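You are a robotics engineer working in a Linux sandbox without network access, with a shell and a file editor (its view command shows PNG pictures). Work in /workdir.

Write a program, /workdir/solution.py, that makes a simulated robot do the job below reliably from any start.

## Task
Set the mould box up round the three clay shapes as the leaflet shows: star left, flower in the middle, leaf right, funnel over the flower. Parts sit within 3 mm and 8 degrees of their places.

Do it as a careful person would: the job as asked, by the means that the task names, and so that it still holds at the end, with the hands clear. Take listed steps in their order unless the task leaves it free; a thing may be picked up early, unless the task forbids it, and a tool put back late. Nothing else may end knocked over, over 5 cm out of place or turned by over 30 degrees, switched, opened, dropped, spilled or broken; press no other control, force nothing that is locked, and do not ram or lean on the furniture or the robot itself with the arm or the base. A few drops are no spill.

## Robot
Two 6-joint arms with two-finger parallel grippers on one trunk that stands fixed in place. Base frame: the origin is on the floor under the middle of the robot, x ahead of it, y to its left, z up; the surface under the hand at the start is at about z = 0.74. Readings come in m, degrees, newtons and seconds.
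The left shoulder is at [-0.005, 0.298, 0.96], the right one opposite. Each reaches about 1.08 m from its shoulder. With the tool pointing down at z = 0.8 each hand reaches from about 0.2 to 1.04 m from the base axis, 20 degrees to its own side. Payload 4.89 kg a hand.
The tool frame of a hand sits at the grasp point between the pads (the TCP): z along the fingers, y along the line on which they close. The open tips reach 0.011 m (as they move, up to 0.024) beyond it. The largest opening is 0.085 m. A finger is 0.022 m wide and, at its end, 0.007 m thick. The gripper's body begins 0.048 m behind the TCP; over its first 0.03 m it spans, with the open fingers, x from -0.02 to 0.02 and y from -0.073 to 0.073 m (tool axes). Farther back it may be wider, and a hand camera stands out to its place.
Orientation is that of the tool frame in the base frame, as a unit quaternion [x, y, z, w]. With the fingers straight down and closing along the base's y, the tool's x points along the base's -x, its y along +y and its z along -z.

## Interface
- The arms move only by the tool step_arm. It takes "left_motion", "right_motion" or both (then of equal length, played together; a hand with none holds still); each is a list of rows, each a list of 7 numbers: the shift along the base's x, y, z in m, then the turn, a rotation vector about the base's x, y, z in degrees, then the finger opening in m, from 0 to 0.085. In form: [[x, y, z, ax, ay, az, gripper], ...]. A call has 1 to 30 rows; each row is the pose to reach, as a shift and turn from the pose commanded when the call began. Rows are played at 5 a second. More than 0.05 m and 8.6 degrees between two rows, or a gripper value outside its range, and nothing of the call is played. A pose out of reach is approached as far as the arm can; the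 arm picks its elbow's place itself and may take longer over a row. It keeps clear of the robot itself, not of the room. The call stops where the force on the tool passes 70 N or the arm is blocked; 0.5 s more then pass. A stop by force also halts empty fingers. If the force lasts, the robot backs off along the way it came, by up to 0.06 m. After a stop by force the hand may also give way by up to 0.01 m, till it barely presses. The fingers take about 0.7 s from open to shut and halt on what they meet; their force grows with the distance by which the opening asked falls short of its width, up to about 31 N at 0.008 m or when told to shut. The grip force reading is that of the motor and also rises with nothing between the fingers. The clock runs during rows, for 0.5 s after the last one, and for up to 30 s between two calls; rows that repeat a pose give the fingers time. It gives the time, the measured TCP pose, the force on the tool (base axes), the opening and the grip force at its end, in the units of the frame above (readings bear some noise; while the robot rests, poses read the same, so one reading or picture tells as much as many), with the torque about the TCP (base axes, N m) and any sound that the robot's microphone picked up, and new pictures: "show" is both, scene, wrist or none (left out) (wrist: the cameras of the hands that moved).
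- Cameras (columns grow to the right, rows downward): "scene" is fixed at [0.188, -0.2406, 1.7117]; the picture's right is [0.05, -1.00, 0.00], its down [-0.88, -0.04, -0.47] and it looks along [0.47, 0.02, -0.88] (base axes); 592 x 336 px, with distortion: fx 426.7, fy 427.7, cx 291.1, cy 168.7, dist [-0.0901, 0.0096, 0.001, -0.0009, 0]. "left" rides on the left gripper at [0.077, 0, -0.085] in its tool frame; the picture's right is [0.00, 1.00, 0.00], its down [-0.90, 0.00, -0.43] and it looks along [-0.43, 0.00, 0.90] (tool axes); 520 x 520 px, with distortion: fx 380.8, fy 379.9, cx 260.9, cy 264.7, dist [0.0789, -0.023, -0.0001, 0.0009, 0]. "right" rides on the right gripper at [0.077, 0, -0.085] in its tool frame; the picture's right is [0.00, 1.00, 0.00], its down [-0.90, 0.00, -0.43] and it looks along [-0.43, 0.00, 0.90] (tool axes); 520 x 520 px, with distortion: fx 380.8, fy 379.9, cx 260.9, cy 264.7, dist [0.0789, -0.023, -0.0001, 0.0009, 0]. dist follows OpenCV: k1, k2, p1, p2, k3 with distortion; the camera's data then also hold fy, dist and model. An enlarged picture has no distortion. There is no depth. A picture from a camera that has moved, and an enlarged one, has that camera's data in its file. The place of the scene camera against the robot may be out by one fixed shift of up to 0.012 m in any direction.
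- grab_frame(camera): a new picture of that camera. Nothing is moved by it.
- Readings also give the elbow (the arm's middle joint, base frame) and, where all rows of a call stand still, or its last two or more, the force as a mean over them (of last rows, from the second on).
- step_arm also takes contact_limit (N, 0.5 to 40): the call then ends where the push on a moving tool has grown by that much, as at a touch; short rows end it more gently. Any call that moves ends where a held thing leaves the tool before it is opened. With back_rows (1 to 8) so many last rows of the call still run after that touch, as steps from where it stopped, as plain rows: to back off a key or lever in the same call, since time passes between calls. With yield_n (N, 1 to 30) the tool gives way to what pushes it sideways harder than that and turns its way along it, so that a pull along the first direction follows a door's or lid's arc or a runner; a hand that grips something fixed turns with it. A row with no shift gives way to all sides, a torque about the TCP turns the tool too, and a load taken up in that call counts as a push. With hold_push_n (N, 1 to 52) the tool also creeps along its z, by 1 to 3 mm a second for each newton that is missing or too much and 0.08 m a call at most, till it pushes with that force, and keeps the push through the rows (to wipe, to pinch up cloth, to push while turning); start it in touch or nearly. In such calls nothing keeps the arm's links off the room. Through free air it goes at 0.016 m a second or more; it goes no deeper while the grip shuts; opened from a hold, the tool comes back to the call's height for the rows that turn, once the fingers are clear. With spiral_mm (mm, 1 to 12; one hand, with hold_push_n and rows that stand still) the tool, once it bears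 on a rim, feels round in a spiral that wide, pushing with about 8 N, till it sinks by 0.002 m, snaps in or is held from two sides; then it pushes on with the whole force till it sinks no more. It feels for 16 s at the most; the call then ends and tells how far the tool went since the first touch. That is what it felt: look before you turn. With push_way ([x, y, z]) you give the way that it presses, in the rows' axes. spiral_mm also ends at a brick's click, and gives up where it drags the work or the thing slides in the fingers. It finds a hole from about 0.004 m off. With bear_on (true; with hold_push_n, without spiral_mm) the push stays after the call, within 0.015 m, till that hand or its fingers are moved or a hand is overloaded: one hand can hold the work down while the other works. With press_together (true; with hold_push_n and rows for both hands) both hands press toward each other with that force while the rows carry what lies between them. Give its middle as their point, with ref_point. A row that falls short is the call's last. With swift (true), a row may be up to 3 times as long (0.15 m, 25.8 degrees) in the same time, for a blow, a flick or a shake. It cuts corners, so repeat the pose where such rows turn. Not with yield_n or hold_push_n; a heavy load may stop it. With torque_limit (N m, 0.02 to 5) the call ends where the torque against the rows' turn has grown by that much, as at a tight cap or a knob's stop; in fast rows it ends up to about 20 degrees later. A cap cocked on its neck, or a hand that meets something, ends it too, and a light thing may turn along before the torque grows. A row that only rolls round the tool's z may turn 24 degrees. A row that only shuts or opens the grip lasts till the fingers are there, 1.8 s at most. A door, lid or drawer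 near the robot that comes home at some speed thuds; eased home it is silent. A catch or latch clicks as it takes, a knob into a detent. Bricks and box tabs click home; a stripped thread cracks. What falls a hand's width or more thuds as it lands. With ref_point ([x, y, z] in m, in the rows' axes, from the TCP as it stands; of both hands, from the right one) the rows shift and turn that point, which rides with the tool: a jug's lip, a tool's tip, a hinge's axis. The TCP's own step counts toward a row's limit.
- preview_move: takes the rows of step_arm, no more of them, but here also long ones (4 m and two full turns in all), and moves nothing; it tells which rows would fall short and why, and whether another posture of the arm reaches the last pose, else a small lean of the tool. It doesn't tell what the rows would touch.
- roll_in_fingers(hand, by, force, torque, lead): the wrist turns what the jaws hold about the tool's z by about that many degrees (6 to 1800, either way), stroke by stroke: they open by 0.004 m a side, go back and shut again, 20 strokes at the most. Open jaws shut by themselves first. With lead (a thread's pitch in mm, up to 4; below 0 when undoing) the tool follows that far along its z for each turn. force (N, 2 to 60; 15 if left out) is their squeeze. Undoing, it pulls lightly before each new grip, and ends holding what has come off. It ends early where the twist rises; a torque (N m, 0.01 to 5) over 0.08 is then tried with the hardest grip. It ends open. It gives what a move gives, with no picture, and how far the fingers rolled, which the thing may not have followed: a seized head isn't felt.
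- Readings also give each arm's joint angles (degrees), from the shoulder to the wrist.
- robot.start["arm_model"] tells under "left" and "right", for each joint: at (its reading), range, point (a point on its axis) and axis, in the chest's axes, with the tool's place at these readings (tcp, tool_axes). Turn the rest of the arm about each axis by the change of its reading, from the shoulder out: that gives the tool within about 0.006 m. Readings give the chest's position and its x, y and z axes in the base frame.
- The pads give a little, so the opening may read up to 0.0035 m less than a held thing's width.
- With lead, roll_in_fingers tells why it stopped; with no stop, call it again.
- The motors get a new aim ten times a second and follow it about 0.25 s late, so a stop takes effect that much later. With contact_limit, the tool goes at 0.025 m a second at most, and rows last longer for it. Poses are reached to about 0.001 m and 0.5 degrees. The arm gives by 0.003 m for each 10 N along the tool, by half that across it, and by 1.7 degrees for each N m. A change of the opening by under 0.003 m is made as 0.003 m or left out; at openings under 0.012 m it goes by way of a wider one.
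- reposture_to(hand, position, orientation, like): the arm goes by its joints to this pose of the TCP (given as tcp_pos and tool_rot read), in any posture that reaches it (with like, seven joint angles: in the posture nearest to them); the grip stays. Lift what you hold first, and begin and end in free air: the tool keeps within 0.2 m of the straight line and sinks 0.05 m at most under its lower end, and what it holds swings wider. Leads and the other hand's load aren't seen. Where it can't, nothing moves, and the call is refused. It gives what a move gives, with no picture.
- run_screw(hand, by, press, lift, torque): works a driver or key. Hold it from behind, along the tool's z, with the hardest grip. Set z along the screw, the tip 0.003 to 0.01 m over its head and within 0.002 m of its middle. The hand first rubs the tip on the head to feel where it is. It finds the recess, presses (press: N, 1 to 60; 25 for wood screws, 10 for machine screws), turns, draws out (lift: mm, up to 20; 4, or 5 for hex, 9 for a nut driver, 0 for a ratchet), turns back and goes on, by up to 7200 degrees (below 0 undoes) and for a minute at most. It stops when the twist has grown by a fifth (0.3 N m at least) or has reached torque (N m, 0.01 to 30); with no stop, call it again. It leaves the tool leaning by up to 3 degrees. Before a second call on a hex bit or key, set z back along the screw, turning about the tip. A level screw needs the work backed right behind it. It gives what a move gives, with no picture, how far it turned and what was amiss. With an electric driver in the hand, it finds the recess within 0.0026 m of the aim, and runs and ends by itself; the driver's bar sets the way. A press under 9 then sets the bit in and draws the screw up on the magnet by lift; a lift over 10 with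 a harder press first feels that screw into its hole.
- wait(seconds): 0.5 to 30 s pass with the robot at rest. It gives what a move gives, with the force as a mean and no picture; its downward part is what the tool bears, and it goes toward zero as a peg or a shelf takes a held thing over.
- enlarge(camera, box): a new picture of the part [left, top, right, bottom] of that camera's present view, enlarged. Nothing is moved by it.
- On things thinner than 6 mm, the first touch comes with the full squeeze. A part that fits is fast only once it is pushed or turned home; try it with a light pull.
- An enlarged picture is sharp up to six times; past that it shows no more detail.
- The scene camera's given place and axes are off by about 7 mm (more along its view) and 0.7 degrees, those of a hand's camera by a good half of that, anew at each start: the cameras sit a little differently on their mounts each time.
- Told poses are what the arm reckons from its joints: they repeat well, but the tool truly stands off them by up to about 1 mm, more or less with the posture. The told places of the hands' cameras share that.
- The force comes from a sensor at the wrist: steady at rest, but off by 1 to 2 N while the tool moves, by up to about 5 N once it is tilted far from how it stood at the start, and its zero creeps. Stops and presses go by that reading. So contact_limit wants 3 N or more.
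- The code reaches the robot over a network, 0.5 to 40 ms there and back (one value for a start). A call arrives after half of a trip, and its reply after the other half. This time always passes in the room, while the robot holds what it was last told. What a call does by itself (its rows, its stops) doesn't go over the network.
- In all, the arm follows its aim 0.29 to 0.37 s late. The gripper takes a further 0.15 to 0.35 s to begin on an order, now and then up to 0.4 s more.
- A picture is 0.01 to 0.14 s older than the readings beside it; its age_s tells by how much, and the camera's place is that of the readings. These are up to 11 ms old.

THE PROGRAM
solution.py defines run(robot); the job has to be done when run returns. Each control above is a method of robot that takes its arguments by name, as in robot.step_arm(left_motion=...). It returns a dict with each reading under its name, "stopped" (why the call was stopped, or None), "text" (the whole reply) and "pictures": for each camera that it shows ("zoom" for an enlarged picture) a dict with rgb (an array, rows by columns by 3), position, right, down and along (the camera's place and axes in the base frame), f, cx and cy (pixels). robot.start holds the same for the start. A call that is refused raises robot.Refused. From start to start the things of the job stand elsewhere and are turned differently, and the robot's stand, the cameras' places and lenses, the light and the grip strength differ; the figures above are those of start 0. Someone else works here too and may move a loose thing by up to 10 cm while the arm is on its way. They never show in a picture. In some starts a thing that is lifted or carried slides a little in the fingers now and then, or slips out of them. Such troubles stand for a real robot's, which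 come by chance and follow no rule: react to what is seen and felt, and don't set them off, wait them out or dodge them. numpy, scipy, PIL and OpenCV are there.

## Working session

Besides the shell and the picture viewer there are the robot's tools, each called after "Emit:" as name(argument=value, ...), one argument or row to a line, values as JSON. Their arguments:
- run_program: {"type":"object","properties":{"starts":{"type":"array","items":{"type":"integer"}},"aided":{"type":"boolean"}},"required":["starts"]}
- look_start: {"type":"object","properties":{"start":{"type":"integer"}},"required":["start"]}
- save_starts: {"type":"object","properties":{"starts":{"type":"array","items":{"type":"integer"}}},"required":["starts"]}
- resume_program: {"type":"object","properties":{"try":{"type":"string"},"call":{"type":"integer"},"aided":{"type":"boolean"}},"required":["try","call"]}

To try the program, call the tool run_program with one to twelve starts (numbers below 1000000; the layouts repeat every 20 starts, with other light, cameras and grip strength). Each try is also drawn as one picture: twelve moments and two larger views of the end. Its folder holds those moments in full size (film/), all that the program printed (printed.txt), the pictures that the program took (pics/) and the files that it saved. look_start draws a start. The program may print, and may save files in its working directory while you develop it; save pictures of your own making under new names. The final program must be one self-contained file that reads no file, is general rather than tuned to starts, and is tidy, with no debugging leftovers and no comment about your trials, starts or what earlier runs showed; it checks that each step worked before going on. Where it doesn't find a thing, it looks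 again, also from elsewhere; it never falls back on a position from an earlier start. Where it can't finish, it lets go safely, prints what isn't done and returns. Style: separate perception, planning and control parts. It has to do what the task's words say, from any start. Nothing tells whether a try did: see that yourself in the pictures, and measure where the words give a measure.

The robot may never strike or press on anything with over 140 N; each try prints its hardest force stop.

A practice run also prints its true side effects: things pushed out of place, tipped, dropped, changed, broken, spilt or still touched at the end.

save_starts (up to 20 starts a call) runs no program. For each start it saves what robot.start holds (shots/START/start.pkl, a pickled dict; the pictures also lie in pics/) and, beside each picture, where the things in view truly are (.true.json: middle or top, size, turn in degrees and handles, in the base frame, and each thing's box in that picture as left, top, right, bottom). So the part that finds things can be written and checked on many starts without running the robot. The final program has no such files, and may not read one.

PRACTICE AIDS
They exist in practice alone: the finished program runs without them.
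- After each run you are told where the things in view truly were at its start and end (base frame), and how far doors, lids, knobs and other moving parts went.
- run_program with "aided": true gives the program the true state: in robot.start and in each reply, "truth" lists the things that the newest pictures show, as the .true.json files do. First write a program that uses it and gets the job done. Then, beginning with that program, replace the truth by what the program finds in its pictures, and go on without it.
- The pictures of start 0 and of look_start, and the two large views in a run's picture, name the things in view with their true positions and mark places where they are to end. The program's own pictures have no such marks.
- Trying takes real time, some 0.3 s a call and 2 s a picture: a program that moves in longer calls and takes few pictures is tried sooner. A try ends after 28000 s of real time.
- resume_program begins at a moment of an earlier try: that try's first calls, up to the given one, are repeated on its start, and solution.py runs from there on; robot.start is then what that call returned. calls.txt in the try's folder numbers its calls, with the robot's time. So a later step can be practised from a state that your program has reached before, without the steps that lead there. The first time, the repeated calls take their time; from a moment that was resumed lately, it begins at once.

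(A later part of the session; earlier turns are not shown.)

```bash
cd /workdir; cat src/04_pictures.py src/05_fitting.py src/06_search.py
```

```text
# =============================================================================================
# Perception: pictures
# =============================================================================================

class Camera:
    """A hand camera: its lens, and its mount in the tool frame as told and as calibrated."""

    def __init__(self, start, side):
        data = start["pictures"][side]
        tool = rigid(Rotation.from_quat(start[side + "_tool_rot"]).as_matrix(), start[side + "_tcp_pos"])
        self.told_mount = inverse(tool) @ rigid(camera_axes(data), data["position"])
        self.mount = self.told_mount.copy()
        self.f, self.centre = data["f"], np.array([data["cx"], data["cy"]])
        self.size = np.array(data["rgb"].shape[1::-1])


def camera_axes(data):
    return Rotation.from_matrix(np.stack([data["right"], data["down"], data["along"]], 1)).as_matrix()


class Picture:
    """A hand-camera picture free of distortion, with the tool's pose when it was taken."""

    def __init__(self, data, camera, tcp, opening):
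        self.camera, self.opening = camera, opening
        self.tool = rigid(camera_axes(data) @ camera.told_mount[:3, :3].T, tcp)
        self.f, self.centre = float(data["f"]), np.array([data["cx"], data["cy"]], float)
        self.rgb = np.asarray(data["rgb"], np.uint8)
        if data.get("dist") is not None:
            lens = np.array([[self.f, 0, self.centre[0]], [0, data.get("fy", self.f), self.centre[1]], [0, 0, 1]])
            ideal = np.array([[self.f, 0, self.centre[0]], [0, self.f, self.centre[1]], [0, 0, 1]])
            maps = cv2.initUndistortRectifyMap(lens, np.asarray(data["dist"], float), None, ideal,
                                               self.rgb.shape[1::-1], cv2.CV_32FC1)
            self.rgb = cv2.remap(self.rgb, *maps, cv2.INTER_LINEAR, borderMode=cv2.BORDER_REPLICATE)
        self.size = np.array(self.rgb.shape[1::-1])
        self._blurred = {}

    @property
    def pose(self):
        return self.tool @ self.camera.mount

    def project(self, points):
        local = apply(inverse(self.pose), points)
        return local[..., :2] / np.maximum(local[..., 2:], 1e-3) * self.f + self.centre

    def rays(self, pixels):
        flat = (np.asarray(pixels, float) - self.centre) / self.f
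        return np.concatenate([flat, np.ones_like(flat[..., :1])], -1) @ self.pose[:3, :3].T

    def on_level(self, pixels, z):
        """Where the pixels' rays meet the horizontal plane at height z."""
        eye, rays = self.pose[:3, 3], self.rays(pixels)
        return eye + rays * (z - eye[2]) / np.minimum(rays[..., 2:], -1e-3)

    def pixel_size(self, point):
        """The length that one pixel spans at that point."""
        return max(apply(inverse(self.pose), point)[2], 0.02) / self.f

    def holds(self, pixels, border=3):
        return np.all((pixels >= border) & (pixels < self.size - border), axis=-1)

    def blurred(self, sigma):
        sigma = 2 ** (round(2 * np.log2(sigma)) / 2)
        if sigma not in self._blurred:
            if len(self._blurred) > 4:
                self._blurred.clear()
            self._blurred[sigma] = cv2.GaussianBlur(self.rgb.astype(np.float32), (0, 0), sigma)
        return self._blurred[sigma]

    def behind_fingers(self, points, margin=1.2 * MM):
        to_tool = inverse(self.tool)
        fingers = gripper_at(self.opening, fingers_only=True)
        return fingers.hides(apply(to_tool, points), self.camera.mount[:3, 3], margin)


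def sample(image, pixels):
    pixels = np.asarray(pixels, np.float32)
    grid = pixels.reshape(len(pixels), -1, 2)
    values = cv2.remap(image, grid[..., 0], grid[..., 1], cv2.INTER_LINEAR, borderMode=cv2.BORDER_REPLICATE)
    return values.reshape(pixels.shape[:-1] + image.shape[2:])
# =============================================================================================
# Perception: fitting the edges of a solid to pictures
# =============================================================================================

FREE = np.r_[[20 * MM] * 3, np.radians([30, 30, 30])]
NEARBY = np.r_[[3 * MM] * 3, np.radians([8, 8, 8])]
LEVEL = np.r_[20 * MM, 20 * MM, 0.2 * MM, np.radians([0.03, 0.03, 20])]
COARSE_TO_FINE = np.array([4, 2.5, 1.5, 1, 0.7]) * MM
CLEAR_CONTRAST = 0.07


@dataclass
class Fit:
    pose: np.ndarray
    support: float      # the share of the edges in view that the pictures bear out
    seen: int           # how many edge points are in view
    in_sight: float     # the most support there could be; under 1 where other things hide much of it


def hidden(points, eye, hiders):
    """Which points the (solid, pose) pairs hide from the eye."""
    covered = np.zeros(len(points), bool)
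    if len(points):
        middle = points.mean(0)
        spread, ray = np.linalg.norm(points - middle, axis=1).max(), unit(eye - middle)
        for solid, pose in hiders:
            offset, back = apply(pose, solid.centre) - middle, inverse(pose)
            if np.linalg.norm(offset - ray * max(offset @ ray, 0)) < spread + solid.radius:
                covered |= solid.hides(apply(back, points), apply(back, eye), -0.3 * MM)
    return covered


class Edges:
    """The edge points of a solid that a picture should show, and the contrasts found near them."""

    def __init__(self, solid, pose, picture, hiders, reach):
        camera = picture.pose
        eye = camera[:3, 3]
        index, contour = solid.visible_edges(apply(inverse(pose), eye))
        points = apply(pose, solid.points[index])
        tangents = solid.tangents[index] @ pose[:3, :3].T
        keep = picture.holds(picture.project(points))
        if solid is not OPEN_PADS:
            keep &= ~picture.behind_fingers(points)
        keep &= np.abs(np.sum(tangents * unit(points - eye), 1)) < 0.97
        self.unhidden_weight = np.where(contour, 1.0, 0.5)[keep].sum()
        keep[keep] = ~hidden(points[keep], eye, hiders)
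        self.index, self.points, self.weight = index[keep], points[keep], np.where(contour, 1.0, 0.5)[keep]
        self.pixel = picture.pixel_size(apply(pose, solid.centre))
        self.pixels = picture.project(self.points)
        along = unit(picture.project(self.points + 0.1 * MM * tangents[keep]) - self.pixels)
        normals = np.c_[-along[:, 1], along[:, 0]]
        local = apply(inverse(camera), self.points)
        slope = np.c_[normals, -np.sum(normals * local[:, :2], 1) / local[:, 2]]
        self.gradient = slope @ camera[:3, :3].T * (picture.f * self.pixel / local[:, 2:])
        self.offsets = self.strengths = np.zeros((0, 3))
        if len(self.points):
            self._find_contrasts(picture, along, normals, max(reach / self.pixel, 2.5))

    def _find_contrasts(self, picture, along, normals, reach):
        """Keeps the three best steps in colour along each point's normal."""
        sigma = max(0.8, reach / 9, 0.07 * MM / self.pixel)
        stride = sigma * 0.7
        steps = np.arange(-np.ceil(reach / stride) - 2, np.ceil(reach / stride) + 3) * stride
        line = self.pixels[:, None] + normals[:, None] * steps[:, None]
        image = picture.blurred(sigma)
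        profile = sum(sample(image, line + k * 2 * sigma * along[:, None]) for k in (-1, 0, 1)) / 3
        change = np.linalg.norm(profile[:, 2:] - profile[:, :-2], axis=2)
        before, middle, after = change[:, :-2], change[:, 1:-1], change[:, 2:]
        contrast = middle / (profile[:, 2:-2].mean(2) + 40)
        peaks = np.where((middle >= before) & (middle > after), contrast, 0)
        best = np.argsort(-peaks, axis=1)[:, :3]
        fine = 0.5 * (before - after) / np.minimum(before - 2 * middle + after, -1e-6)
        self.offsets = np.take_along_axis(steps[2:-2] + stride * np.clip(fine, -1, 1), best, 1) * self.pixel
        self.strengths = np.clip(np.take_along_axis(peaks, best, 1) / CLEAR_CONTRAST - 0.25, 0, 1)

    def jacobian(self, pivot):
        return np.c_[self.gradient, np.cross(self.points - pivot, self.gradient)]

    def match(self, moved, spread):
        """The offset of the likeliest contrast for each point and its weight in a fit."""
        spread = max(spread, 0.8 * self.pixel)
        weights = self.strengths / (1 + ((self.offsets - moved[:, None]) / spread) ** 2) ** 2
        best = weights.argmax(1)[:, None]
        noise = max(0.15 * MM, 0.4 * self.pixel) * np.sqrt(max(1.0, len(moved) / 40))
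        return (np.take_along_axis(self.offsets, best, 1)[:, 0],
                np.take_along_axis(weights, best, 1)[:, 0] * self.weight / noise ** 2)

    def borne_out(self):
        tolerance = max(0.45 * MM, 0.9 * self.pixel)
        return np.max(self.strengths * np.exp(-(self.offsets / tolerance) ** 4), 1, initial=0)


def solve_step(edges, jacobians, stiffness, pull, reach):
    """Robust least squares over the edges, with a prior of that stiffness that pulls the step."""
    step = np.zeros(len(pull))
    for spread in reach * np.array([0.9, 0.6, 0.4, 0.3]):
        matrix, vector = stiffness.copy(), stiffness @ pull
        for found, jacobian in zip(edges, jacobians):
            if len(jacobian):
                offsets, weights = found.match(jacobian @ step, spread)
                matrix += jacobian.T @ (jacobian * weights[:, None])
                vector += jacobian.T @ (weights * offsets)
        step = np.linalg.solve(matrix, vector)
    return step


def judge(solid, pose, pictures, hiders=()):
    edges = [Edges(solid, pose, picture, hiders, 1 * MM) for picture in pictures]
    weights = np.concatenate([found.weight for found in edges])
    borne_out = np.concatenate([found.borne_out() for found in edges])
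    expected = max(weights.sum(), 0.5 * sum(found.unhidden_weight for found in edges), 10)
    return Fit(pose, float(weights @ borne_out / expected), len(weights), float(weights.sum() / expected))


def fit_pose(solid, pose, pictures, slack=FREE, hiders=(), reaches=COARSE_TO_FINE, expected=None, axes=None):
    """Moves a solid from a nearby pose onto the edges that the pictures show.

    slack is the doubt about the expected pose, along and about the given axes; hiders are
    (solid, pose) pairs that may be in front of it."""
    expected = pose if expected is None else expected
    frame = np.kron(np.eye(2), np.eye(3) if axes is None else axes)
    stiffness = frame @ np.diag(1 / slack ** 2) @ frame.T
    for reach in reaches:
        edges = [Edges(solid, pose, picture, hiders, reach) for picture in pictures]
        pull = np.r_[expected[:3, 3] - pose[:3, 3], np.radians(turn_between(pose, expected))]
        jacobians = [found.jacobian(pose[:3, 3]) for found in edges]
        pose = nudged(pose, solve_step(edges, jacobians, stiffness, pull, reach))
    return judge(solid, pose, pictures, hiders)


def calibrate(camera, base, pictures, whole_view):
    """Finds the camera's true mount and the base's pose, from pictures of the base from several
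    sides and one that shows the open fingers."""
    slack = np.r_[[10 * MM] * 3, np.radians([0.02, 0.02, 5]), [5 * MM] * 3, np.radians([0.4] * 3)]
    for reach in np.array([9, 7, 5, 4, 3, 2, 1.5, 1, 1, 1]) * MM:
        edges = [Edges(BASE, base, picture, (), reach) for picture in pictures]
        edges.append(Edges(OPEN_PADS, whole_view.tool, whole_view, (), reach))
        edges[-1].weight *= 3
        jacobians = [np.c_[found.jacobian(base[:3, 3]) * (picture is not whole_view),
                           -found.jacobian(picture.pose[:3, 3]) @ np.kron(np.eye(2), picture.tool[:3, :3])]
                     for found, picture in zip(edges, pictures + [whole_view])]
        pull = np.r_[np.zeros(6), (camera.told_mount - camera.mount)[:3, 3],
                     np.radians(turn_between(camera.mount, camera.told_mount))]
        step = solve_step(edges, jacobians, np.diag(1 / slack ** 2), pull, reach)
        base, camera.mount = nudged(base, step[:6]), nudged(camera.mount, step[6:])
    return judge(BASE, base, pictures)
# =============================================================================================
# Perception: finding the pose of a part that may lie any way up
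# =============================================================================================

TEMPLATE_RADIUS, TEMPLATE_SHIFT, EDGE_BINS = 18, 13, 8
TEMPLATE_SIZE = 2 * (TEMPLATE_RADIUS + 2) + 1


def viewing_span(kind):
    return 0.16 + 1.7 * kind.solid.radius


def facing(direction):
    """Axes whose z lies along the direction."""
    z = unit(direction)
    x = unit(np.cross(np.eye(3)[np.argmin(np.abs(z))], z))
    return np.stack([x, np.cross(z, x), z], 1)


def edge_bins(directions):
    return np.round(np.arctan2(directions[..., 1], directions[..., 0]) / np.pi * EDGE_BINS).astype(int) % EDGE_BINS


class Templates:
    """A part's visible edges from all round, as a sparse matrix to correlate with an EdgeField."""

    def __init__(self, kind, count=330, rolls=32):
        solid, span = kind.solid, viewing_span(kind)
        z = 1 - 2 * (np.arange(count) + 0.5) / count
        angle = np.arange(count) * np.pi * (3 - np.sqrt(5))
        directions = np.c_[np.sqrt(1 - z * z)[:, None] * np.c_[np.cos(angle), np.sin(angle)], z]
        self.directions = np.vstack([directions, UP, -UP])
        self.visible = []
        for direction in self.directions:
            index, contour = solid.visible_edges(solid.centre + span * direction)
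            foreshortening = np.linalg.norm(np.cross(solid.tangents[index], direction), axis=1)
            length = np.cumsum(np.where(contour, 1.0, 0.5) * foreshortening)
            self.visible.append(index[np.searchsorted(length, (np.arange(70) + 0.5) / 70 * length[-1])])
        sector = max(2 * np.pi / len(kind.turns), 0.5)
        distinct = np.flatnonzero(np.r_[angle % (2 * np.pi) <= sector, True, True])
        turns = np.array([spin("z", roll) for roll in np.arange(rolls) * 360 / rolls])
        rotations, cells = [], []
        for k in distinct:
            rotation = turns @ facing(-self.directions[k]).T
            points = (solid.points[self.visible[k]] - solid.centre) @ rotation.transpose(0, 2, 1)
            flat = points[..., :2] * span / (span + points[..., 2:]) * TEMPLATE_RADIUS / solid.radius
            column, row = np.moveaxis(np.round(flat).astype(int) + TEMPLATE_SIZE // 2, -1, 0)
            bins = edge_bins(solid.tangents[self.visible[k]] @ rotation.transpose(0, 2, 1))
            rotations.append(rotation)
            cells.append((bins * TEMPLATE_SIZE + row) * TEMPLATE_SIZE + column)
        self.rotations, cells = np.concatenate(rotations), np.concatenate(cells)
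        self.matrix = csr_matrix((np.full(cells.size, 1 / cells.shape[1], np.float32), cells.ravel(),
                                  np.arange(0, cells.size + 1, cells.shape[1])),
                                 shape=(len(cells), EDGE_BINS * TEMPLATE_SIZE ** 2))


templates_of = functools.lru_cache(maxsize=None)(Templates)


class EdgeField:
    """How near each pixel round a spot lies to an edge of each direction, looking straight at it."""

    def __init__(self, picture, spot, radius):
        self.eye = picture.pose[:3, 3]
        self.axes, self.span = facing(spot - self.eye), np.linalg.norm(spot - self.eye)
        self.f = TEMPLATE_RADIUS * self.span / radius
        self.half = TEMPLATE_SIZE // 2 + TEMPLATE_SHIFT
        steps = np.arange(-2 * self.half, 2 * self.half + 1) / (2 * self.f)
        rays = np.stack(np.broadcast_arrays(steps[None, :], steps[:, None], 1.0), -1) @ self.axes.T
        points = self.eye + rays * self.span
        pixels = picture.project(points)
        patch = sample(picture.blurred(max(0.6, 0.3 * picture.f / self.f)), pixels)
        right, down = (cv2.Sobel(patch, cv2.CV_32F, *order) / 4 for order in ((1, 0), (0, 1)))
        changes = np.array([np.linalg.norm(down * np.cos(a) - right * np.sin(a), axis=2)
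                            for a in np.arange(EDGE_BINS) * np.pi / EDGE_BINS])
        strongest = changes.max(0) + 1e-6
        ridge = (strongest / cv2.dilate(strongest, np.ones((5, 5)))) ** 2
        strength = np.clip(strongest / (patch.mean(2) + 40) / (2 * CLEAR_CONTRAST) - 0.2, 0, 1) * ridge
        strength *= picture.holds(pixels)
        self.maps = np.array([cv2.GaussianBlur(cv2.dilate(layer, np.ones((4, 4))), (0, 0), 1.6)[::2, ::2]
                              for layer in (strength * (changes / strongest) ** 5).astype(np.float32)])

    def best_matches(self, templates, count):
        """Rotations and lines of sight of the templates that match best."""
        windows = np.lib.stride_tricks.sliding_window_view(self.maps, (TEMPLATE_SIZE,) * 2, (1, 2))
        scores = templates.matrix @ windows.transpose(0, 3, 4, 1, 2).reshape(templates.matrix.shape[1], -1)
        for k in np.argsort(-scores.max(1))[:count]:
            row, column = np.array(np.unravel_index(scores[k].argmax(), windows.shape[1:3])) - TEMPLATE_SHIFT
            yield self.axes @ templates.rotations[k], self.axes @ [column / self.f, row / self.f, 1]

    def score(self, kind, rotation, centres):
        """How well the part, turned like that, matches with its middle at each of the centres."""
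        solid, templates = kind.solid, templates_of(kind)
        index = templates.visible[np.argmax(templates.directions @ (rotation.T @ (self.eye - centres.mean(0))))]
        points = (centres[:, None] + (solid.points[index] - solid.centre) @ rotation.T - self.eye) @ self.axes
        cells = np.round(points[..., :2] / points[..., 2:] * self.f).astype(int) + self.half
        column, row = np.moveaxis(np.clip(cells, 0, 2 * self.half), -1, 0)
        return self.maps[edge_bins(solid.tangents[index] @ rotation.T @ self.axes), row, column].mean(1)


def pose_gap(kind, first, second, turns=None):
    """Shift and angle between two poses of a part, counting its symmetry."""
    shift = np.linalg.norm(apply(first, kind.solid.centre) - apply(second, kind.solid.centre))
    if len(kind.turns) > 2:
        return shift, tilt_of(inverse(first) @ second)
    return shift, min(angle_between(first, second @ flat_pose(0, 0, 0, turn)) for turn in turns or kind.turns)


def search_pose(kind, spot, pictures, hiders=(), tries=14):
    """The best fit of the part, in any attitude, near the spot."""
    solid = kind.solid
    fields = [EdgeField(picture, spot, solid.radius) for picture in pictures]
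    guesses = []
    for own in fields:
        depths = own.span + np.linspace(-1, 1, 25) * max(0.8 * solid.radius, 18 * MM)
        for rotation, ray in own.best_matches(templates_of(kind), 150):
            centres = own.eye + depths[:, None] * ray
            scores = sum(field.score(kind, rotation, centres) for field in fields)
            scores -= 0.02 * np.abs(np.linspace(-1, 1, len(depths)))
            guesses.append((scores.max(), rigid(rotation, centres[scores.argmax()] - rotation @ solid.centre)))
    all_turns = [turn + extra for turn in kind.turns for extra in (0,) + kind.look_alikes]
    tried, fits = [], []
    for _, pose in sorted(guesses, key=lambda guess: -guess[0]):
        gaps = (pose_gap(kind, pose, other, all_turns) for other in tried)
        if not any(shift < 0.2 * solid.radius and angle < 17 for shift, angle in gaps):
            tried.append(pose)
            reaches = np.r_[0.16, 0.11, 0.07] * solid.radius + 0.5 * MM
            fits.append(fit_pose(solid, pose, pictures, hiders=hiders, reaches=np.r_[reaches, 1.2 * MM]))
            if len(tried) == tries:
                break
    best = sorted(fits, key=lambda fit: -fit.support)[:3]
    variants = [fit.pose for fit in best] + [best[0].pose @ flat_pose(0, 0, 0, turn) for turn in kind.look_alikes]
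    return max((fit_pose(solid, pose, pictures, hiders=hiders, reaches=COARSE_TO_FINE[1:]) for pose in variants),
               key=lambda fit: fit.support)
```

```bash
cd /workdir; cat src/07_colours.py src/08_scene.py src/09_paths.py
```

```text
# =============================================================================================
# Perception: finding things by their colours
# =============================================================================================

TABLE_HEIGHT = 0.74
CELL = 2 * MM


def outline_mask(picture, solid, pose, grow=0):
    """The pixels that a solid covers, grown or shrunk by so many pixels."""
    mask = np.zeros(picture.rgb.shape[:2], np.uint8)
    for piece in solid.pieces:
        corners = apply(pose, piece)
        corners = corners[apply(inverse(picture.pose), corners)[:, 2] > 0.01]
        if len(corners) > 2:
            cv2.fillConvexPoly(mask, cv2.convexHull(np.round(picture.project(corners)).astype(np.int32)), 1)
    return (cv2.dilate if grow > 0 else cv2.erode)(mask, np.ones((2 * abs(grow) + 1,) * 2, np.uint8)) > 0


class Colours:
    """The colours of a picture as warmth (red over blue), greenness and brightness."""

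    def __init__(self, picture):
        self.picture = picture
        red, green, blue = np.log(np.moveaxis(picture.blurred(0.7), -1, 0) + 8.0)
        self.warmth, self.greenness = red - blue, green - (red + blue) / 2
        self.value = picture.blurred(0.7).max(-1)
        small = cv2.resize(self.value.astype(np.uint8), None, fx=0.25, fy=0.25, interpolation=cv2.INTER_AREA)
        self.ground = cv2.resize(cv2.medianBlur(small, 25), tuple(picture.size)).astype(np.float32)
        self.free = ~outline_mask(picture, gripper_at(picture.opening, fingers_only=True), picture.tool, 4)
        self.wood = (self.warmth > 0.3) & (self.warmth < 0.8) & (self.greenness > 0) & (self.greenness < 0.15)
        self.white = (np.abs(self.warmth) < 0.27) & (self.value > 1.25 * self.ground)
        self.cloth = (self.warmth > 0.6) & (self.greenness > 0.25)

    def of_part(self, colour, board, base):
        """Which pixels have that colour of the parts."""
        warmth, greenness, value = self.warmth, self.greenness, self.value
        if colour == "blue":
            return (warmth < -0.17) & (greenness > 0.015) & (value > 1.05 * np.minimum(self.ground, 90))
        if colour == "pink":
            return (greenness < -0.07) & (warmth < 0.5) & (value > 90)
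        if colour == "brown":
            return (warmth > 0.5) & (greenness < -0.04 * warmth)
        if colour == "orange":
            sides = (warmth > 0.66) & (warmth + value / 250 > 1.55) & (greenness > -0.03) & (greenness < 0.25)
            sides = cv2.morphologyEx(sides.astype(np.uint8), cv2.MORPH_OPEN, np.ones((3, 3), np.uint8))
            beside = cv2.distanceTransform(1 - sides, cv2.DIST_L2, 3) < 25 * MM / self.picture.pixel_size(board[:3, 3])
            return (sides > 0) | (beside & (value > 1.2 * self.ground) & (warmth > 0.05))   # the tops glare
        on_base = outline_mask(self.picture, BASE, base, 3)
        on_wood = outline_mask(self.picture, BOARD, board, -3) & ~on_base
        ground = self.ground.copy()
        grey = np.abs(warmth) < 0.27
        for region in (on_base, ~on_base & ~on_wood):
            if (region & grey & self.free).any():
                ground[region] = np.minimum(ground[region], 1.3 * np.median(value[region & grey & self.free]))
        return grey & (warmth > -0.05) & (np.abs(greenness) < 0.07) & (value > np.where(on_wood, 70, 1.22 * ground))


colours_of = functools.lru_cache(maxsize=12)(Colours)


class Plan:
    """A level grid on which pictures vote for what lies in each cell."""

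    def __init__(self, frame, x0, x1, y0, y1):
        cells = np.stack(np.meshgrid(np.arange(x0, x1, CELL), np.arange(y0, y1, CELL), [0.0], indexing="ij"), -1)
        self.points = apply(frame, cells[:, :, 0])

    def votes(self, pictures, shown, usable=None, lift=0.0):
        """The share of the pictures that see a cell which show the mask there, and their number."""
        ayes, voters = np.zeros((2,) + self.points.shape[:2], np.float32)
        for picture, mask, free in zip(pictures, shown, usable or [colours_of(each).free for each in pictures]):
            pixels = picture.project(self.points + lift * UP)
            sees = sample(free.astype(np.float32), pixels) * picture.holds(pixels, 8)
            ayes += sees * sample(mask.astype(np.float32), pixels)
            voters += sees
        return ayes / np.maximum(voters, 0.5), voters

    def patches(self, mask, thinnest):
        """The cells of each connected patch of the mask, largest first, without thin strands."""
        disc = cv2.getStructuringElement(cv2.MORPH_ELLIPSE, (int(thinnest / CELL) | 1,) * 2)
        count, labels = cv2.connectedComponents(cv2.morphologyEx(mask.astype(np.uint8), cv2.MORPH_OPEN, disc))
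        return sorted((labels == k for k in range(1, count)), key=lambda cells: -cells.sum())

    def rectangle_round(self, cells):
        """The pose of the rectangle round the cells, with y along its length, and its two sizes."""
        (x, y), sizes, yaw = cv2.minAreaRect(self.points[cells][:, :2].astype(np.float32) / MM)
        yaw += 90 * (sizes[0] > sizes[1])
        return flat_pose(x * MM, y * MM, self.points[0, 0, 2], (yaw + 90) % 180 - 90), np.sort(sizes) * MM


def find_board(pictures):
    """The board's pose, or None."""
    plan = Plan(flat_pose(0, 0, TABLE_HEIGHT + BOARD_HEIGHT), 0.2, 1.2, -0.8, 0.8)
    wood = plan.patches(plan.votes(pictures, [colours_of(each).wood for each in pictures])[0] > 0.45, 6 * MM)
    if not wood:
        return None
    board, sizes = plan.rectangle_round(np.any([cells for cells in wood if cells.sum() > wood[0].sum() / 8], 0))
    return board if np.abs(sizes - np.ptp(BOARD.corners, axis=0)[:2]).max() < 0.05 else None


def find_base(pictures, board):
    """The base's rough pose: a rectangle on the board that is not wood, with its label in front."""
    plan = Plan(shifted(board, BASE_HEIGHT * UP), -0.16, 0.16, -0.37, 0.37)
    other = plan.votes(pictures, [~colours_of(each).wood for each in pictures])[0]
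    white = plan.votes(pictures, [colours_of(each).white for each in pictures])[0]
    for cells in plan.patches(other > 0.6, 70 * MM):
        pose, sizes = plan.rectangle_round(cells)
        if np.abs(sizes - np.ptp(BASE.corners, axis=0)[:2]).max() < 0.035:
            x, y, _ = np.moveaxis(apply(inverse(pose), plan.points), -1, 0)
            front, back = (white[(np.abs(x - side * 0.056) < 0.012) & (np.abs(y) < 0.03)].mean() for side in (-1, 1))
            return pose @ flat_pose(0, 0, 0, 180 * (back > front + 0.1))
    return None


def find_clutter(pictures, board):
    """Heaps of cloth beside the board, as solids in the robot's frame."""
    plan = Plan(board, -0.4, 0.2, -0.75, 0.75)
    cloth = plan.votes(pictures, [colours_of(each).cloth for each in pictures])[0] > 0.55
    heaps = []
    for cells in plan.patches(cv2.morphologyEx(np.uint8(cloth), cv2.MORPH_CLOSE, np.ones((9, 9))), 25 * MM):
        foot = cv2.approxPolyDP(cv2.convexHull(plan.points[cells][:, :2].astype(np.float32) / MM), 4, True)[:, 0]
        floor = (board[2, 3] - BOARD_HEIGHT) / MM
        top = (foot + foot.mean(0)) / 2
        heaps.append(Solid([loft((foot, floor), (foot, floor + 25), (top, floor + 140))], 10 * MM))
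    return heaps


def find_spots(colour, pictures, board, base, known):
    """Points where the pictures agree on a part's colour, apart from the known (solid, pose) pairs."""
    shown = [colours_of(picture).of_part(colour, board, base) for picture in pictures]
    usable = [colours_of(picture).free & ~np.any([outline_mask(picture, *thing, grow=3) for thing in known], 0)
              for picture in pictures]
    plan = Plan(board, -0.4, 0.165, -0.5, 0.5)
    lifts = np.array([0, 10, 20, 32, 46]) * MM
    layers = []
    for lift, likelihood in zip(lifts, (1, 1, 0.95, 0.85, 0.75)):
        share, voters = plan.votes(pictures, shown, usable, lift)
        layers.append(likelihood * cv2.GaussianBlur(share * np.minimum(voters / 1.9, 1), (0, 0), 1.2))
    layers, spots = np.array(layers), []
    for cells in plan.patches(layers.max(0) > 0.45, 5 * MM):
        weights = np.maximum(layers[:, cells] - 0.6 * layers[:, cells].max(), 0) ** 2
        spots.append(weights.sum(0) @ plan.points[cells] / weights.sum() + UP * (weights.sum(1) @ lifts) / weights.sum())
    return spots
# =============================================================================================
# Perception: what stands where
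# =============================================================================================

COLOURS = ("blue", "pink", "orange", "brown", "pale")
LEAST_SUPPORT = 0.45


@dataclass(eq=False)
class Part:
    kind: Kind
    pose: np.ndarray
    seat: int = None        # the index of the place that it sits in
    measured: object = None  # the hand that has measured its pose from close by
    tries: int = 0

    @property
    def middle(self):
        return apply(self.pose, self.kind.solid.centre)


@dataclass
class Scene:
    board: np.ndarray
    base: np.ndarray
    clutter: list = field(default_factory=list)
    parts: list = field(default_factory=list)
    unknown: list = field(default_factory=list)     # room that parts not yet found may take up

    def move_base(self, pose):
        for part in self.parts:
            if part.seat is not None:
                part.pose = pose @ inverse(self.base) @ part.pose
        self.base = pose

    def hiders(self, *without):
        """The (solid, pose) pairs of the kit, without the given parts."""
        return [(BOARD, self.board), (BASE, self.base)] + self.part_solids(*without)

    def part_solids(self, *without):
        return [(part.kind.solid, part.pose) for part in self.parts if part not in without]

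    def surroundings(self):
        return [(BEHIND_BOARD, self.board)] + [(heap, np.eye(4)) for heap in self.clutter]

    def solids(self, *without):
        return self.hiders(*without) + self.surroundings() + self.unknown + [(TABLE, self.board)]

    def missing(self, kind):
        return len(kind.places) - sum(part.kind is kind for part in self.parts)

    def free_seats(self, kind):
        taken = [part.seat for part in self.parts if part.kind is kind]
        return [seat for seat in range(len(kind.places)) if seat not in taken]

    def holds(self, point):
        """Whether a known part is at that point."""
        return any(solid.depth(apply(inverse(pose), point)) < 5 * MM for solid, pose in self.part_solids())

    def seat_error(self, kind, pose, seat):
        """How far (m, degrees) a part in that pose is from sitting in the seat."""
        turns = [turn + extra for turn in kind.turns for extra in (0,) + kind.look_alikes]
        return pose_gap(kind, pose, self.base @ kind.places[seat], turns)

    def sits(self, kind, pose, seat, leniency=1.0):
        shift, angle = self.seat_error(kind, pose, seat)
        return shift < 1.6 * MM * leniency and angle < 4.5 * leniency


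def best_pictures(point, pictures, hiders, count=3):
    """The pictures that show the point largest, and from different sides."""
    left = [picture for picture in pictures if picture.holds(picture.project(point), 15)
            and not picture.behind_fingers(point[None], 6 * MM)[0]
            and not hidden(point[None] + 5 * MM * UP, picture.pose[:3, 3], hiders)[0]]
    chosen = []

    def cost(picture):
        alike = max([unit(picture.pose[:3, 3] - point) @ unit(other.pose[:3, 3] - point) for other in chosen] + [0.8])
        return picture.pixel_size(point) * (1 + 4 * (alike - 0.8))

    while left and len(chosen) < count:
        chosen.append(min(left, key=cost))
        left.remove(chosen[-1])
    return chosen


def recheck_parts(scene, pictures):
    """Forgets the parts that are no longer where they were, and unseats those that have shifted."""
    for part in list(scene.parts):
        views = best_pictures(part.middle, pictures, [], 4)
        if views:
            fit = fit_pose(part.kind.solid, part.pose, views, NEARBY, scene.hiders(part), COARSE_TO_FINE[1:])
            if fit.seen > 30 and fit.support < LEAST_SUPPORT * fit.in_sight - 0.1:
                scene.parts.remove(part)
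            elif fit.in_sight > 0.9 and part.seat is not None and not scene.sits(part.kind, fit.pose, part.seat, 1.6):
                part.pose, part.seat = fit.pose, None


def find_walls_in_rack(scene, pictures):
    slack = np.r_[1 * MM, 10 * MM, 1 * MM, np.radians([2, 2, 1])]
    for slot in RACK_SLOTS:
        pose = scene.board @ slot
        views = best_pictures(pose[:3, 3] + 0.05 * UP, pictures, scene.hiders(), 4)
        if views and not any(part.kind in WALLS and distance(part.pose, pose) < 0.025 for part in scene.parts):
            fit, kind = max(((fit_pose(kind.solid, pose, views, slack, scene.hiders(), COARSE_TO_FINE[1:]), kind)
                             for kind in WALLS), key=lambda pair: pair[0].support)
            if fit.support > LEAST_SUPPORT and scene.missing(kind):
                scene.parts.append(Part(kind, fit.pose))


def identify(scene, colour, sightings):
    """Adds the missing parts of that colour that fit best at the (spot, pictures) sightings."""
    fits = [(search_pose(kind, spot, views, scene.hiders()), kind) for spot, views in sightings if views
            for kind in KINDS if kind.colour == colour and scene.missing(kind)]
    for fit, kind in sorted(fits, key=lambda pair: -pair[0].support):
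        part = Part(kind, fit.pose)
        if fit.support > LEAST_SUPPORT and scene.missing(kind) and not scene.holds(part.middle):
            part.seat = next((seat for seat in scene.free_seats(kind) if scene.sits(kind, fit.pose, seat)), None)
            scene.parts.append(part)


def unexplained_spots(scene, colour, pictures):
    """Spots of a colour of which parts are missing, where no known part is."""
    if not any(scene.missing(kind) for kind in KINDS if kind.colour == colour):
        return []
    known = scene.surroundings() + scene.part_solids() + [(LABEL_SOLID, scene.base)]
    return [spot for spot in find_spots(colour, pictures, scene.board, scene.base, known) if not scene.holds(spot)][:6]


def take_stock(scene, pictures):
    """Brings the scene's list of parts up to date with pictures of the whole board."""
    recheck_parts(scene, pictures)
    find_walls_in_rack(scene, pictures)
    for colour in COLOURS:
        spots = unexplained_spots(scene, colour, pictures)
        identify(scene, colour, [(spot, best_pictures(spot, pictures, scene.hiders())) for spot in spots])


def turn_peg_by_slot(scene, part):
    """Where the part stands in a slot, gives its peg the slot's direction; returns whether it does."""
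    for slot in [scene.board @ slot for slot in SHAPE_SLOTS] + [scene.base @ kind.places[0] for kind in SHAPES]:
        for turn in (0,) + part.kind.look_alikes:
            pose = part.pose @ flat_pose(0, 0, 0, turn)
            shift, angle = pose_gap(part.kind, pose, slot)
            if shift < 5 * MM and angle < 12:
                part.pose = pose
                return True
    return False


def turn_peg_by_sight(scene, part, pictures):
    """Gives the part's peg the direction that the pictures show; returns whether they show it clearly."""
    poses = [part.pose @ flat_pose(0, 0, 0, turn) for turn in (0,) + part.kind.look_alikes]
    slack = np.r_[[0.3 * MM] * 3, np.radians([0.5, 0.5, 1])]
    fits = [fit_pose(PEG_SOLID, pose, pictures, slack, scene.hiders(part) + [(part.kind.solid, pose)], [1 * MM] * 2)
            for pose in poses]
    scores = np.array([fit.support / max(fit.in_sight, 0.1) * (fit.seen > 8) for fit in fits])
    part.pose = poses[scores.argmax()]
    return scores.max() > 0.4 and scores.max() > np.sort(scores)[-2] + 0.15


def seat_shift(scene, target, pictures, hiders):
    """How far the tops of the walls that a part has to meet stand off their places."""
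    slack = np.r_[0.2 * MM, 0.5 * MM, 0.1 * MM, np.radians([1, 0.1, 0.3])]
    shifts = collections.defaultdict(list)
    for wall in scene.parts:
        if wall.kind in WALLS and wall.seat is not None:
            pose, corner = scene.base @ wall.kind.places[wall.seat], wall.kind.solid.corners.max(0)
            along, across, _ = apply(inverse(pose), target[:3, 3])
            top = np.array([np.clip(along, -corner[0], corner[0]), 0, corner[2]])
            if np.hypot(along - top[0], across) < 45 * MM:
                fit = fit_pose(wall.kind.solid, pose, pictures, slack, scene.hiders(wall) + hiders,
                               COARSE_TO_FINE[2:], axes=pose[:3, :3])
                if fit.support > LEAST_SUPPORT * fit.in_sight:
                    shifts[wall.kind].append(pose[:3, 1] * ((apply(fit.pose, top) - apply(pose, top)) @ pose[:3, 1]))
    return sum((np.mean(values, axis=0) for values in shifts.values()), np.zeros(3))
# =============================================================================================
# Planning: clearance, paths and viewpoints
# =============================================================================================

TRAVEL_GAP = 14 * MM


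class Trouble(Exception):
    """A step did not work; the message tells what was seen or felt."""


class Obstacles:
    """Solids to keep clear of, and balls that cover the other arm."""

    def __init__(self, solids, balls=()):
        self.balls, self.items = np.reshape(balls, (-1, 3)), []
        for solid, pose in solids:
            corners = apply(pose, solid.corners)
            self.items.append((solid, inverse(pose), apply(pose, solid.points), corners.min(0), corners.max(0)))

    def gap(self, solid, pose, limit):
        """The least distance between the solid in that pose and the obstacles, up to the limit."""
        def within(points, low, high):
            return points[np.all((points > low - limit) & (points < high + limit), axis=1)]

        points, back, gap = apply(pose, solid.points), inverse(pose), limit
        low, high = points.min(0), points.max(0)
        for other, other_back, other_points, other_low, other_high in self.items:
            if np.all(other_low < high + limit) and np.all(other_high > low - limit):
                for body, to_body, near in ((other, other_back, within(points, other_low, other_high)),
                                            (solid, back, within(other_points, low, high))):
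                    gap = min(gap, body.depth(apply(to_body, near)).min()) if len(near) else gap
        if len(self.balls):
            gap = min(gap, solid.depth(apply(back, self.balls)).min() - LINK_RADIUS)
        return gap

    def arm_is_clear(self, kinematics, joints):
        balls = kinematics.link_balls(joints)
        apart = np.linalg.norm(balls[:, None] - self.balls, axis=2).min(initial=np.inf) > 2 * LINK_RADIUS
        return apart and all(solid.depth(apply(back, balls)).min() > LINK_RADIUS for solid, back, *_ in self.items)

    def joints_for(self, kinematics, pose, seed=None):
        """Joint angles that reach the pose with the arm clear, or None."""
        joints = kinematics.inverse(pose, seed)
        return joints if joints is not None and self.arm_is_clear(kinematics, joints) else None


def backed_off(tool, length):
    return tool @ flat_pose(0, 0, -length)


def plan_travel(hand, goal, obstacles):
    """Waypoints that rise as far as is needed, cross over, and come down to the goal."""
    kinematics, start = hand.kinematics, hand.aim
    bodies = [(gripper_at(hand.opening), np.eye(4))] + ([(hand.load.kind.solid, hand.held)] if hand.load else [])

    def crossing(ends, first, last, straight):
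        count = int(np.ceil(max(distance(*ends) / 0.025, np.abs(last - first).max() / 8, 1)))
        path, joints = [], first
        for share in np.linspace(0, 1, count + 1):
            blend = first + share * (last - first)
            pose = kinematics.forward(blend)[0]
            if straight:
                pose = rigid(pose[:3, :3], between(*ends, share)[:3, 3])
            before, joints = joints, obstacles.joints_for(kinematics, pose, blend)
            if joints is None or np.abs(joints - before)[:5].max() > 20:
                return None
            if any(obstacles.gap(solid, pose @ offset, TRAVEL_GAP) < TRAVEL_GAP for solid, offset in bodies):
                return None
            path.append(pose)
        return path[1:-1]

    for straight in (True, False):
        for level in min(start[2, 3], goal[2, 3]) + np.arange(0, 0.4, 0.015):
            ends = [shifted(pose, UP * max(0, level - pose[2, 3])) for pose in (start, goal)]
            first, last = kinematics.inverse(ends[0], hand.joints), kinematics.inverse(ends[1])
            if first is not None and last is not None:
                first[5] += 360 * np.round((hand.joints[5] - first[5]) / 360)
                last[5] = min((angle for angle in last[5] + np.array([0, -360, 360]) if abs(angle) < 250),
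                              key=lambda angle: abs(angle - first[5]))
                path = crossing(ends, first, last, straight)
                if path is not None:
                    rises, sinks = (distance(end, pose) > 1 * MM for end, pose in zip(ends, (start, goal)))
                    return [ends[0]] * 2 * rises + path + [ends[1]] * 2 * sinks + [goal]
    raise Trouble(f"no clear path for the {hand.side} hand to {goal[:3, 3].round(3)}")


def view_direction(heading, slant):
    return spin("z", heading) @ spin("y", -slant) @ -UP


def view_pose(camera, point, span, heading, slant):
    """The tool pose that looks at the point from span away, slant degrees off the vertical."""
    along = camera.mount[:3, 2]
    rotation = spin("z", heading) @ spin("y", np.degrees(np.arctan2(-along[0], along[2])) - slant) @ TOOL_DOWN
    return rigid(rotation, point - rotation @ (span * along + camera.mount[:3, 3]))


def plan_view(hand, obstacles, point, span, heading, slants, targets=(), hiders=(), earlier=()):
    """The pose nearest to the wished heading and first slant from which the hand sees most of the
    target points, and from another side than the earlier pictures; None if there is none."""
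    options = []
    for turn, (rank, slant) in itertools.product(range(-180, 180, 20), enumerate(slants)):
        direction = view_direction(heading + turn, slant)
        alike = max([direction @ unit(point - picture.pose[:3, 3]) for picture in earlier] + [0.78])
        covered = hidden(np.reshape(targets, (-1, 3)), point - span * direction, hiders)
        cost = abs(turn) / 120 + 0.3 * rank + 12 * (alike - 0.78) + 8 * covered.sum() / max(len(covered), 1)
        options += [(cost + extra, span * factor, heading + turn, slant) for factor, extra in ((1, 0), (1.25, 0.7))]
    for _, *view in sorted(options):
        pose = view_pose(hand.camera, point, *view)
        if obstacles.gap(gripper_at(hand.opening), pose, TRAVEL_GAP) >= TRAVEL_GAP:
            if obstacles.joints_for(hand.kinematics, pose) is not None:
                return pose
    return None
```

```bash
cd /workdir; cat src/10_grips.py src/11_hand.py
```

```text
# =============================================================================================
# Planning: grips, and passing a part from hand to hand
# =============================================================================================

PICK_ROOM, RELEASE_ROOM = 9 * MM, 7 * MM    # how much wider than the part the fingers open
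HOVER = 40 * MM
LEAST_GAP, EASY_GAP = 1.2 * MM, 4 * MM
STEEPEST_TOOL = 62
HANDOVER_COST = 5.0


@dataclass(eq=False)
class Grip:
    tool: np.ndarray    # the tool's pose in the part's frame
    width: float
    cost: float


@dataclass
class Transfer:
    """How a part gets into its seat; with two hands they meet with the part in the meeting pose."""
    cost: float
    picker: "Hand"
    pick_grip: Grip
    placer: "Hand"
    place_grip: Grip
    seat: int
    target: np.ndarray  # the part's pose in the base's frame
    meeting: np.ndarray = None


def pad_cover(across, along):
    """The share of a patch's points that the pad covers; along is measured back from its tip."""
    corner = np.hypot(np.maximum(np.abs(across) - 6 * MM, 0), np.maximum(5 * MM - along, 0))
    return np.mean((corner < 4.7 * MM) & (along < 30 * MM), axis=-1)


@functools.lru_cache(maxsize=None)
def grips_of(kind):
    """Grips all round each of the part's sites, cheaper the better the pads cover it."""
    depths, offsets = (np.ravel(grid)[:, None] * MM for grid in np.meshgrid([0.5, 2, 3.5, 5, 7, 9], [0, -3, 3, -6, 6]))
    grips = []
    for site, angle in itertools.product(kind.sites, range(0, 360, 15)):
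        middle = np.vstack(site.patches).mean(0)
        z = spin(site.axis, angle) @ (-UP if abs(site.axis[2]) < 0.5 else np.eye(3)[0])
        x = np.cross(site.axis, z)
        cover = np.min([pad_cover((points - middle) @ x - offsets, depths - (points - middle) @ z)
                        for points in site.patches], axis=0)
        costs = site.cost + 3 * (1 - cover) ** 2 + 0.5 * (1 - cover) + (40 * np.abs(offsets) + 5 * depths)[:, 0]
        for k, side in itertools.product(np.flatnonzero(cover > 0.3), (1, -1)):
            origin = middle + x * offsets[k] + z * (depths[k] - tip_reach(site.width))
            grips.append(Grip(rigid(np.stack([side * x, side * site.axis, z], 1), origin), site.width, costs[k]))
    return grips


def tilt_costs(grips, pose):
    """What each grip costs for leaning the tool when the part is in that pose."""
    axes = pose[2, :3] @ np.array([grip.tool[:3, :3] for grip in grips])
    tilt = np.degrees(np.arccos(np.clip(-axes[:, 2], -1, 1)))
    return np.where(tilt < STEEPEST_TOOL, (tilt / 32) ** 2 + tilt / 60 + 4 * axes[:, 1] ** 2, np.inf)


def gap_cost(obstacles, stages):
    """What the tightest of the (opening, tool pose) stages costs; infinite if it is too tight."""
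    gap = EASY_GAP
    for opening, tool in stages:
        gap = min(gap, obstacles.gap(gripper_at(opening), tool, EASY_GAP))
        if gap < LEAST_GAP:
            return np.inf
    return 1.5 * ((EASY_GAP - gap) / (EASY_GAP - LEAST_GAP)) ** 2


def approach(tool, opening):
    return [(opening, backed_off(tool, share * HOVER)) for share in (0, 0.3, 0.65, 1)]


@functools.lru_cache(maxsize=None)
def fits_round(kind, grip):
    """Whether the gripper comes in and shuts without meeting the part anywhere but at the pads."""
    part = Obstacles([(kind.solid, np.eye(4))])
    return (part.gap(gripper_at(grip.width + 2.5 * MM), grip.tool, 1 * MM) > 0.6 * MM
            and gap_cost(part, approach(grip.tool, grip.width + PICK_ROOM)) < np.inf)


def reach_cost(hand, obstacles, tool):
    """What it costs the arm to work at that pose; infinite if it cannot come and go there."""
    joints = obstacles.joints_for(hand.kinematics, tool)
    if joints is None or any(hand.kinematics.inverse(pose, joints) is None
                             for pose in (backed_off(tool, HOVER), shifted(tool, 0.09 * UP))):
        return np.inf
    camera_ahead = tool[:3, 0] @ spin("z", hand.heading_to(tool[:3, 3]))[:, 0]
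    return 0.1 * (1 + camera_ahead) + (max(0, 60 - joints[2]) / 50) ** 2 + (max(0, abs(joints[4] - 90) - 40) / 40) ** 2


class TransferPlanner:
    """Finds the cheapest way to bring a part from where it lies into one of the free seats."""

    def __init__(self, scene, part, hands, also=()):
        self.part, self.kind, self.hands, self.base = part, part.kind, hands, scene.base
        self.round_pick = Obstacles(scene.solids(part))
        self.round_seat = Obstacles(scene.solids(part) + list(also))
        self.targets = [(seat, self.kind.places[seat] @ flat_pose(0, 0, 0, turn))
                        for seat in scene.free_seats(self.kind)[:1 if self.kind in WALLS else None]
                        for turn in self.kind.turns[::3 if len(self.kind.turns) > 2 else 1]]
        self.grips = grips_of(self.kind)
        self.grip_costs = np.array([grip.cost for grip in self.grips])
        self.pick_tilts, self.place_tilts = tilt_costs(self.grips, part.pose), tilt_costs(self.grips, scene.base)

    def picks(self, grip):
        """The cost for each hand that can pick the part up with the grip."""
        tool = self.part.pose @ grip.tool
        stages = approach(tool, grip.width + PICK_ROOM) + [(grip.width, shifted(tool, UP * rise)) for rise in (0, 0.015)]
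        cost = gap_cost(self.round_pick, stages)
        if cost == np.inf or not fits_round(self.kind, grip):
            return {}
        costs = {hand: cost + reach_cost(hand, self.round_pick, tool) for hand in self.hands}
        return {hand: cost for hand, cost in costs.items() if cost < np.inf}

    def places(self, grip, hands):
        """The (cost, seat, target) of the best placing for each of the hands that has one."""
        best = {}
        for seat, target in self.targets:
            tool = self.base @ target @ grip.tool
            stages = [(grip.width, shifted(tool, UP * rise)) for rise in (0, 0.012, 0.03)]
            gaps = gap_cost(self.round_seat, stages + approach(tool, grip.width + RELEASE_ROOM))
            for hand in hands if gaps < np.inf and fits_round(self.kind, grip) else ():
                cost = gaps + reach_cost(hand, self.round_seat, tool)
                if cost < best.get(hand, (np.inf,))[0]:
                    best[hand] = cost, seat, target
        return best

    def with_one_hand(self, most):
        bounds, best = self.grip_costs + self.pick_tilts + self.place_tilts, None
        for k in np.argsort(bounds)[:900]:
            if bounds[k] > (best.cost - 0.4 if best else most):
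                break
            grip = self.grips[k]
            picks = {hand: cost for hand, cost in self.picks(grip).items() if not best or bounds[k] + cost < best.cost}
            for hand, (cost, seat, target) in (self.places(grip, picks) if picks else {}).items():
                if bounds[k] + picks[hand] + cost < (best.cost if best else most):
                    best = Transfer(bounds[k] + picks[hand] + cost, hand, grip, hand, grip, seat, target)
        return best

    def shortlist(self, tilts, options_of):
        """The cheapest workable grips, a few of each direction, with what options_of gives for them."""
        bounds, found, alike = self.grip_costs + tilts, [], collections.Counter()
        for k in np.argsort(bounds)[:1500]:
            grip = self.grips[k]
            direction = (grip.width, *grip.tool[:3, 1:3].round(2).ravel())
            options = bounds[k] < np.inf and len(found) < 60 and alike[direction] < 3 and options_of(grip)
            if options:
                alike[direction] += 1
                found.append((bounds[k], grip, options))
        return found

    def with_two_hands(self):
        firsts = self.shortlist(self.pick_tilts, self.picks)
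        seconds = self.shortlist(self.place_tilts, lambda grip: self.places(grip, self.hands))
        transfers = [Transfer(HANDOVER_COST + first + picks[giver] + second + places[taker][0],
                              giver, given, taker, taken, *places[taker][1:])
                     for (first, given, picks), (second, taken, places) in itertools.product(firsts, seconds)
                     for giver, taker in itertools.product(picks, places)
                     if giver is not taker and given.tool[:3, 2] @ taken.tool[:3, 2] < 0.3]
        fitting = (transfer for transfer in sorted(transfers, key=lambda transfer: transfer.cost)
                   if grips_go_together(transfer.pick_grip, transfer.place_grip))
        for transfer in itertools.islice(fitting, 12):
            transfer.meeting = plan_meeting(transfer, self.round_pick, self.base[2, 3] + 0.2)
            if transfer.meeting is not None:
                return transfer
        return None

    def cheapest(self):
        """The best transfer, or None."""
        direct = self.with_one_hand(HANDOVER_COST + 8)
        if direct and direct.cost < HANDOVER_COST + 2:
            return direct
        return min(filter(None, (direct, self.with_two_hands())), key=lambda transfer: transfer.cost, default=None)


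def grips_go_together(given, taken):
    """Whether one hand can take hold, and the other let go and leave, without the two touching."""
    return all(gap_cost(Obstacles([(gripper_at(still.width), still.tool)]),
                        [(moving.width, moving.tool)] + approach(moving.tool, moving.width + PICK_ROOM)) < 0.6
               for still, moving in ((given, taken), (taken, given)))


def plan_meeting(transfer, obstacles, height):
    """The part's pose in which both arms can hold it with ease, or None."""
    sides = ((transfer.picker, transfer.pick_grip), (transfer.placer, transfer.place_grip))
    angles = list(itertools.product(range(0, 360, 15), range(45, 181, 15), range(0, 360, 30)))
    turns = Rotation.from_euler("ZYZ", angles, degrees=True).as_matrix() @ transfer.pick_grip.tool[:3, :3].T
    costs = np.zeros(len(turns))
    for hand, grip in sides:
        tools = turns @ grip.tool[:3, :3]
        costs -= tools[:, :, 2] @ unit([0.4, -np.sign(hand.rest[1, 3]), -0.6]) + 0.25 * tools[:, 2, 0]
    best, found = (np.inf, None), 0
    for k, x in itertools.product(np.argsort(costs)[:300], (0.45, 0.55, 0.65)):
        meeting = rigid(turns[k], (x, 0, height))
        cost = costs[k]
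        for hand, grip in sides:
            tool = meeting @ grip.tool
            if cost < best[0]:
                far = obstacles.joints_for(hand.kinematics, backed_off(tool, 3 * HOVER))
                cost += np.inf if far is None else reach_cost(hand, obstacles, tool)
        if cost < best[0]:
            best = cost, meeting
        found += best[1] is not None
        if found > 120:
            break
    return best[1]
# =============================================================================================
# Control: one arm with its gripper and camera
# =============================================================================================

TOUCH = 4.5     # N


class Hand:
    def __init__(self, robot, side):
        self.robot, self.side = robot, side
        self.kinematics = Kinematics(robot.start, side)
        self.camera = Camera(robot.start, side)
        self.reading = robot.start
        self.aim, self.opening = self.pose, min(WIDEST, self.width)
        self.load = self.held = None        # the part in the fingers, and its pose in the tool frame
        self.rest = rigid(TOOL_DOWN, (0.42, 0.55 if side == "left" else -0.55, 1.07))

    @property
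    def pose(self):
        rotation = Rotation.from_quat(self.reading[self.side + "_tool_rot"]).as_matrix()
        return rigid(rotation, self.reading[self.side + "_tcp_pos"])

    @property
    def joints(self):
        return np.array(self.reading[self.side + "_joint angles"], float)[self.kinematics.used]

    @property
    def width(self):
        return float(self.reading[self.side + "_width"])

    def heading_to(self, point):
        """The direction (degrees) in which the arm points when it reaches for the point."""
        x, y, _ = point - self.kinematics.points[0]
        return float(np.degrees(np.arctan2(y, x)))

    def play(self, poses, **options):
        """Plays poses as rows; returns why the robot stopped early, or None."""
        poses = list(poses)
        while poses:
            count = 1
            while count < min(30, len(poses)) and angle_between(self.aim, poses[count]) < 160:
                count += 1
            order = 0.0 if self.load else self.opening
            rows = [np.r_[pose[:3, 3] - self.aim[:3, 3], turn_between(self.aim, pose), order].tolist()
                    for pose in poses[:count]]
            self.reading = self.robot.step_arm(**{self.side + "_motion": rows}, **options)
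            self.aim, poses = poses[count - 1], poses[count:]
            if self.reading["stopped"]:
                self.aim = self.pose
                return self.reading["stopped"]
        return None

    def rows_through(self, goals, stride):
        poses, last = [], self.aim
        for goal in goals:
            count = int(np.ceil(max(distance(last, goal) / stride, angle_between(last, goal) / 8.2, 1e-6)))
            poses += [between(last, goal, (k + 1) / count) for k in range(count)]
            last = goal
        return poses

    def move(self, *goals, stride=0.03):
        """Goes along straight lines through the goals in free air, easing into the last one."""
        poses = [self.aim] + self.rows_through(goals, stride)
        stopped = self.play(poses[1:-1] + [between(*poses[-2:], 0.8), poses[-1], poses[-1]])
        if self.load and self.width < self.opening - 3.5 * MM:
            raise Trouble(f"the {self.load.kind.name} has left the {self.side} hand")
        if stopped:
            raise Trouble(f"the {self.side} hand was stopped: {stopped}")

    def creep(self, goal, stride=2.5 * MM, limit=TOUCH):
        """Goes slowly from where the tool reads to the goal; returns whether it touched on the way."""
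        self.aim = self.pose
        stopped = self.play(self.rows_through([goal], stride) + [goal], contact_limit=limit)
        if self.load and self.width < self.opening - 3.5 * MM:
            raise Trouble(f"the {self.load.kind.name} has left the {self.side} hand")
        return bool(stopped)

    def open(self, opening):
        """Lets go of what is held and sets the fingers to that opening."""
        if self.load or abs(opening - self.width) > 2 * MM:
            self.load, self.held, self.opening = None, None, float(min(opening, WIDEST))
            self.play([self.aim] * 4)

    def shut_on(self, part, grip):
        """Takes hold of the part; its width between the fingers tells whether that worked."""
        self.load, self.held = part, inverse(grip.tool)
        self.play([self.aim] * 5)
        self.opening = self.width
        if abs(self.width - grip.width) > 3 * MM:
            message = f"the fingers shut to {self.width / MM:.1f} mm on a {part.kind.name} of {grip.width / MM:.1f} mm"
            self.open(max(self.width, grip.width) + PICK_ROOM)
            raise Trouble(message)

    def look(self, point=None, half_width=None):
        """The whole view, or an enlargement that shows half_width round the point."""
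        camera = self.camera
        if point is None:
            data = self.robot.grab_frame(camera=self.side)["pictures"][self.side]
        else:
            local = apply(inverse(self.pose @ camera.mount), point)
            local[2] = max(local[2], 0.03)
            half = np.clip(camera.f * half_width / local[2], camera.size.min() / 12, camera.size.min() / 2 - 6)
            middle = np.clip(local[:2] / local[2] * camera.f + camera.centre, half, camera.size - half)
            box = [int(value) for value in np.r_[middle - half, middle + half]]
            data = self.robot.enlarge(camera=self.side, box=box)["pictures"]["zoom"]
        return Picture(data, camera, self.pose[:3, 3], self.width)
```

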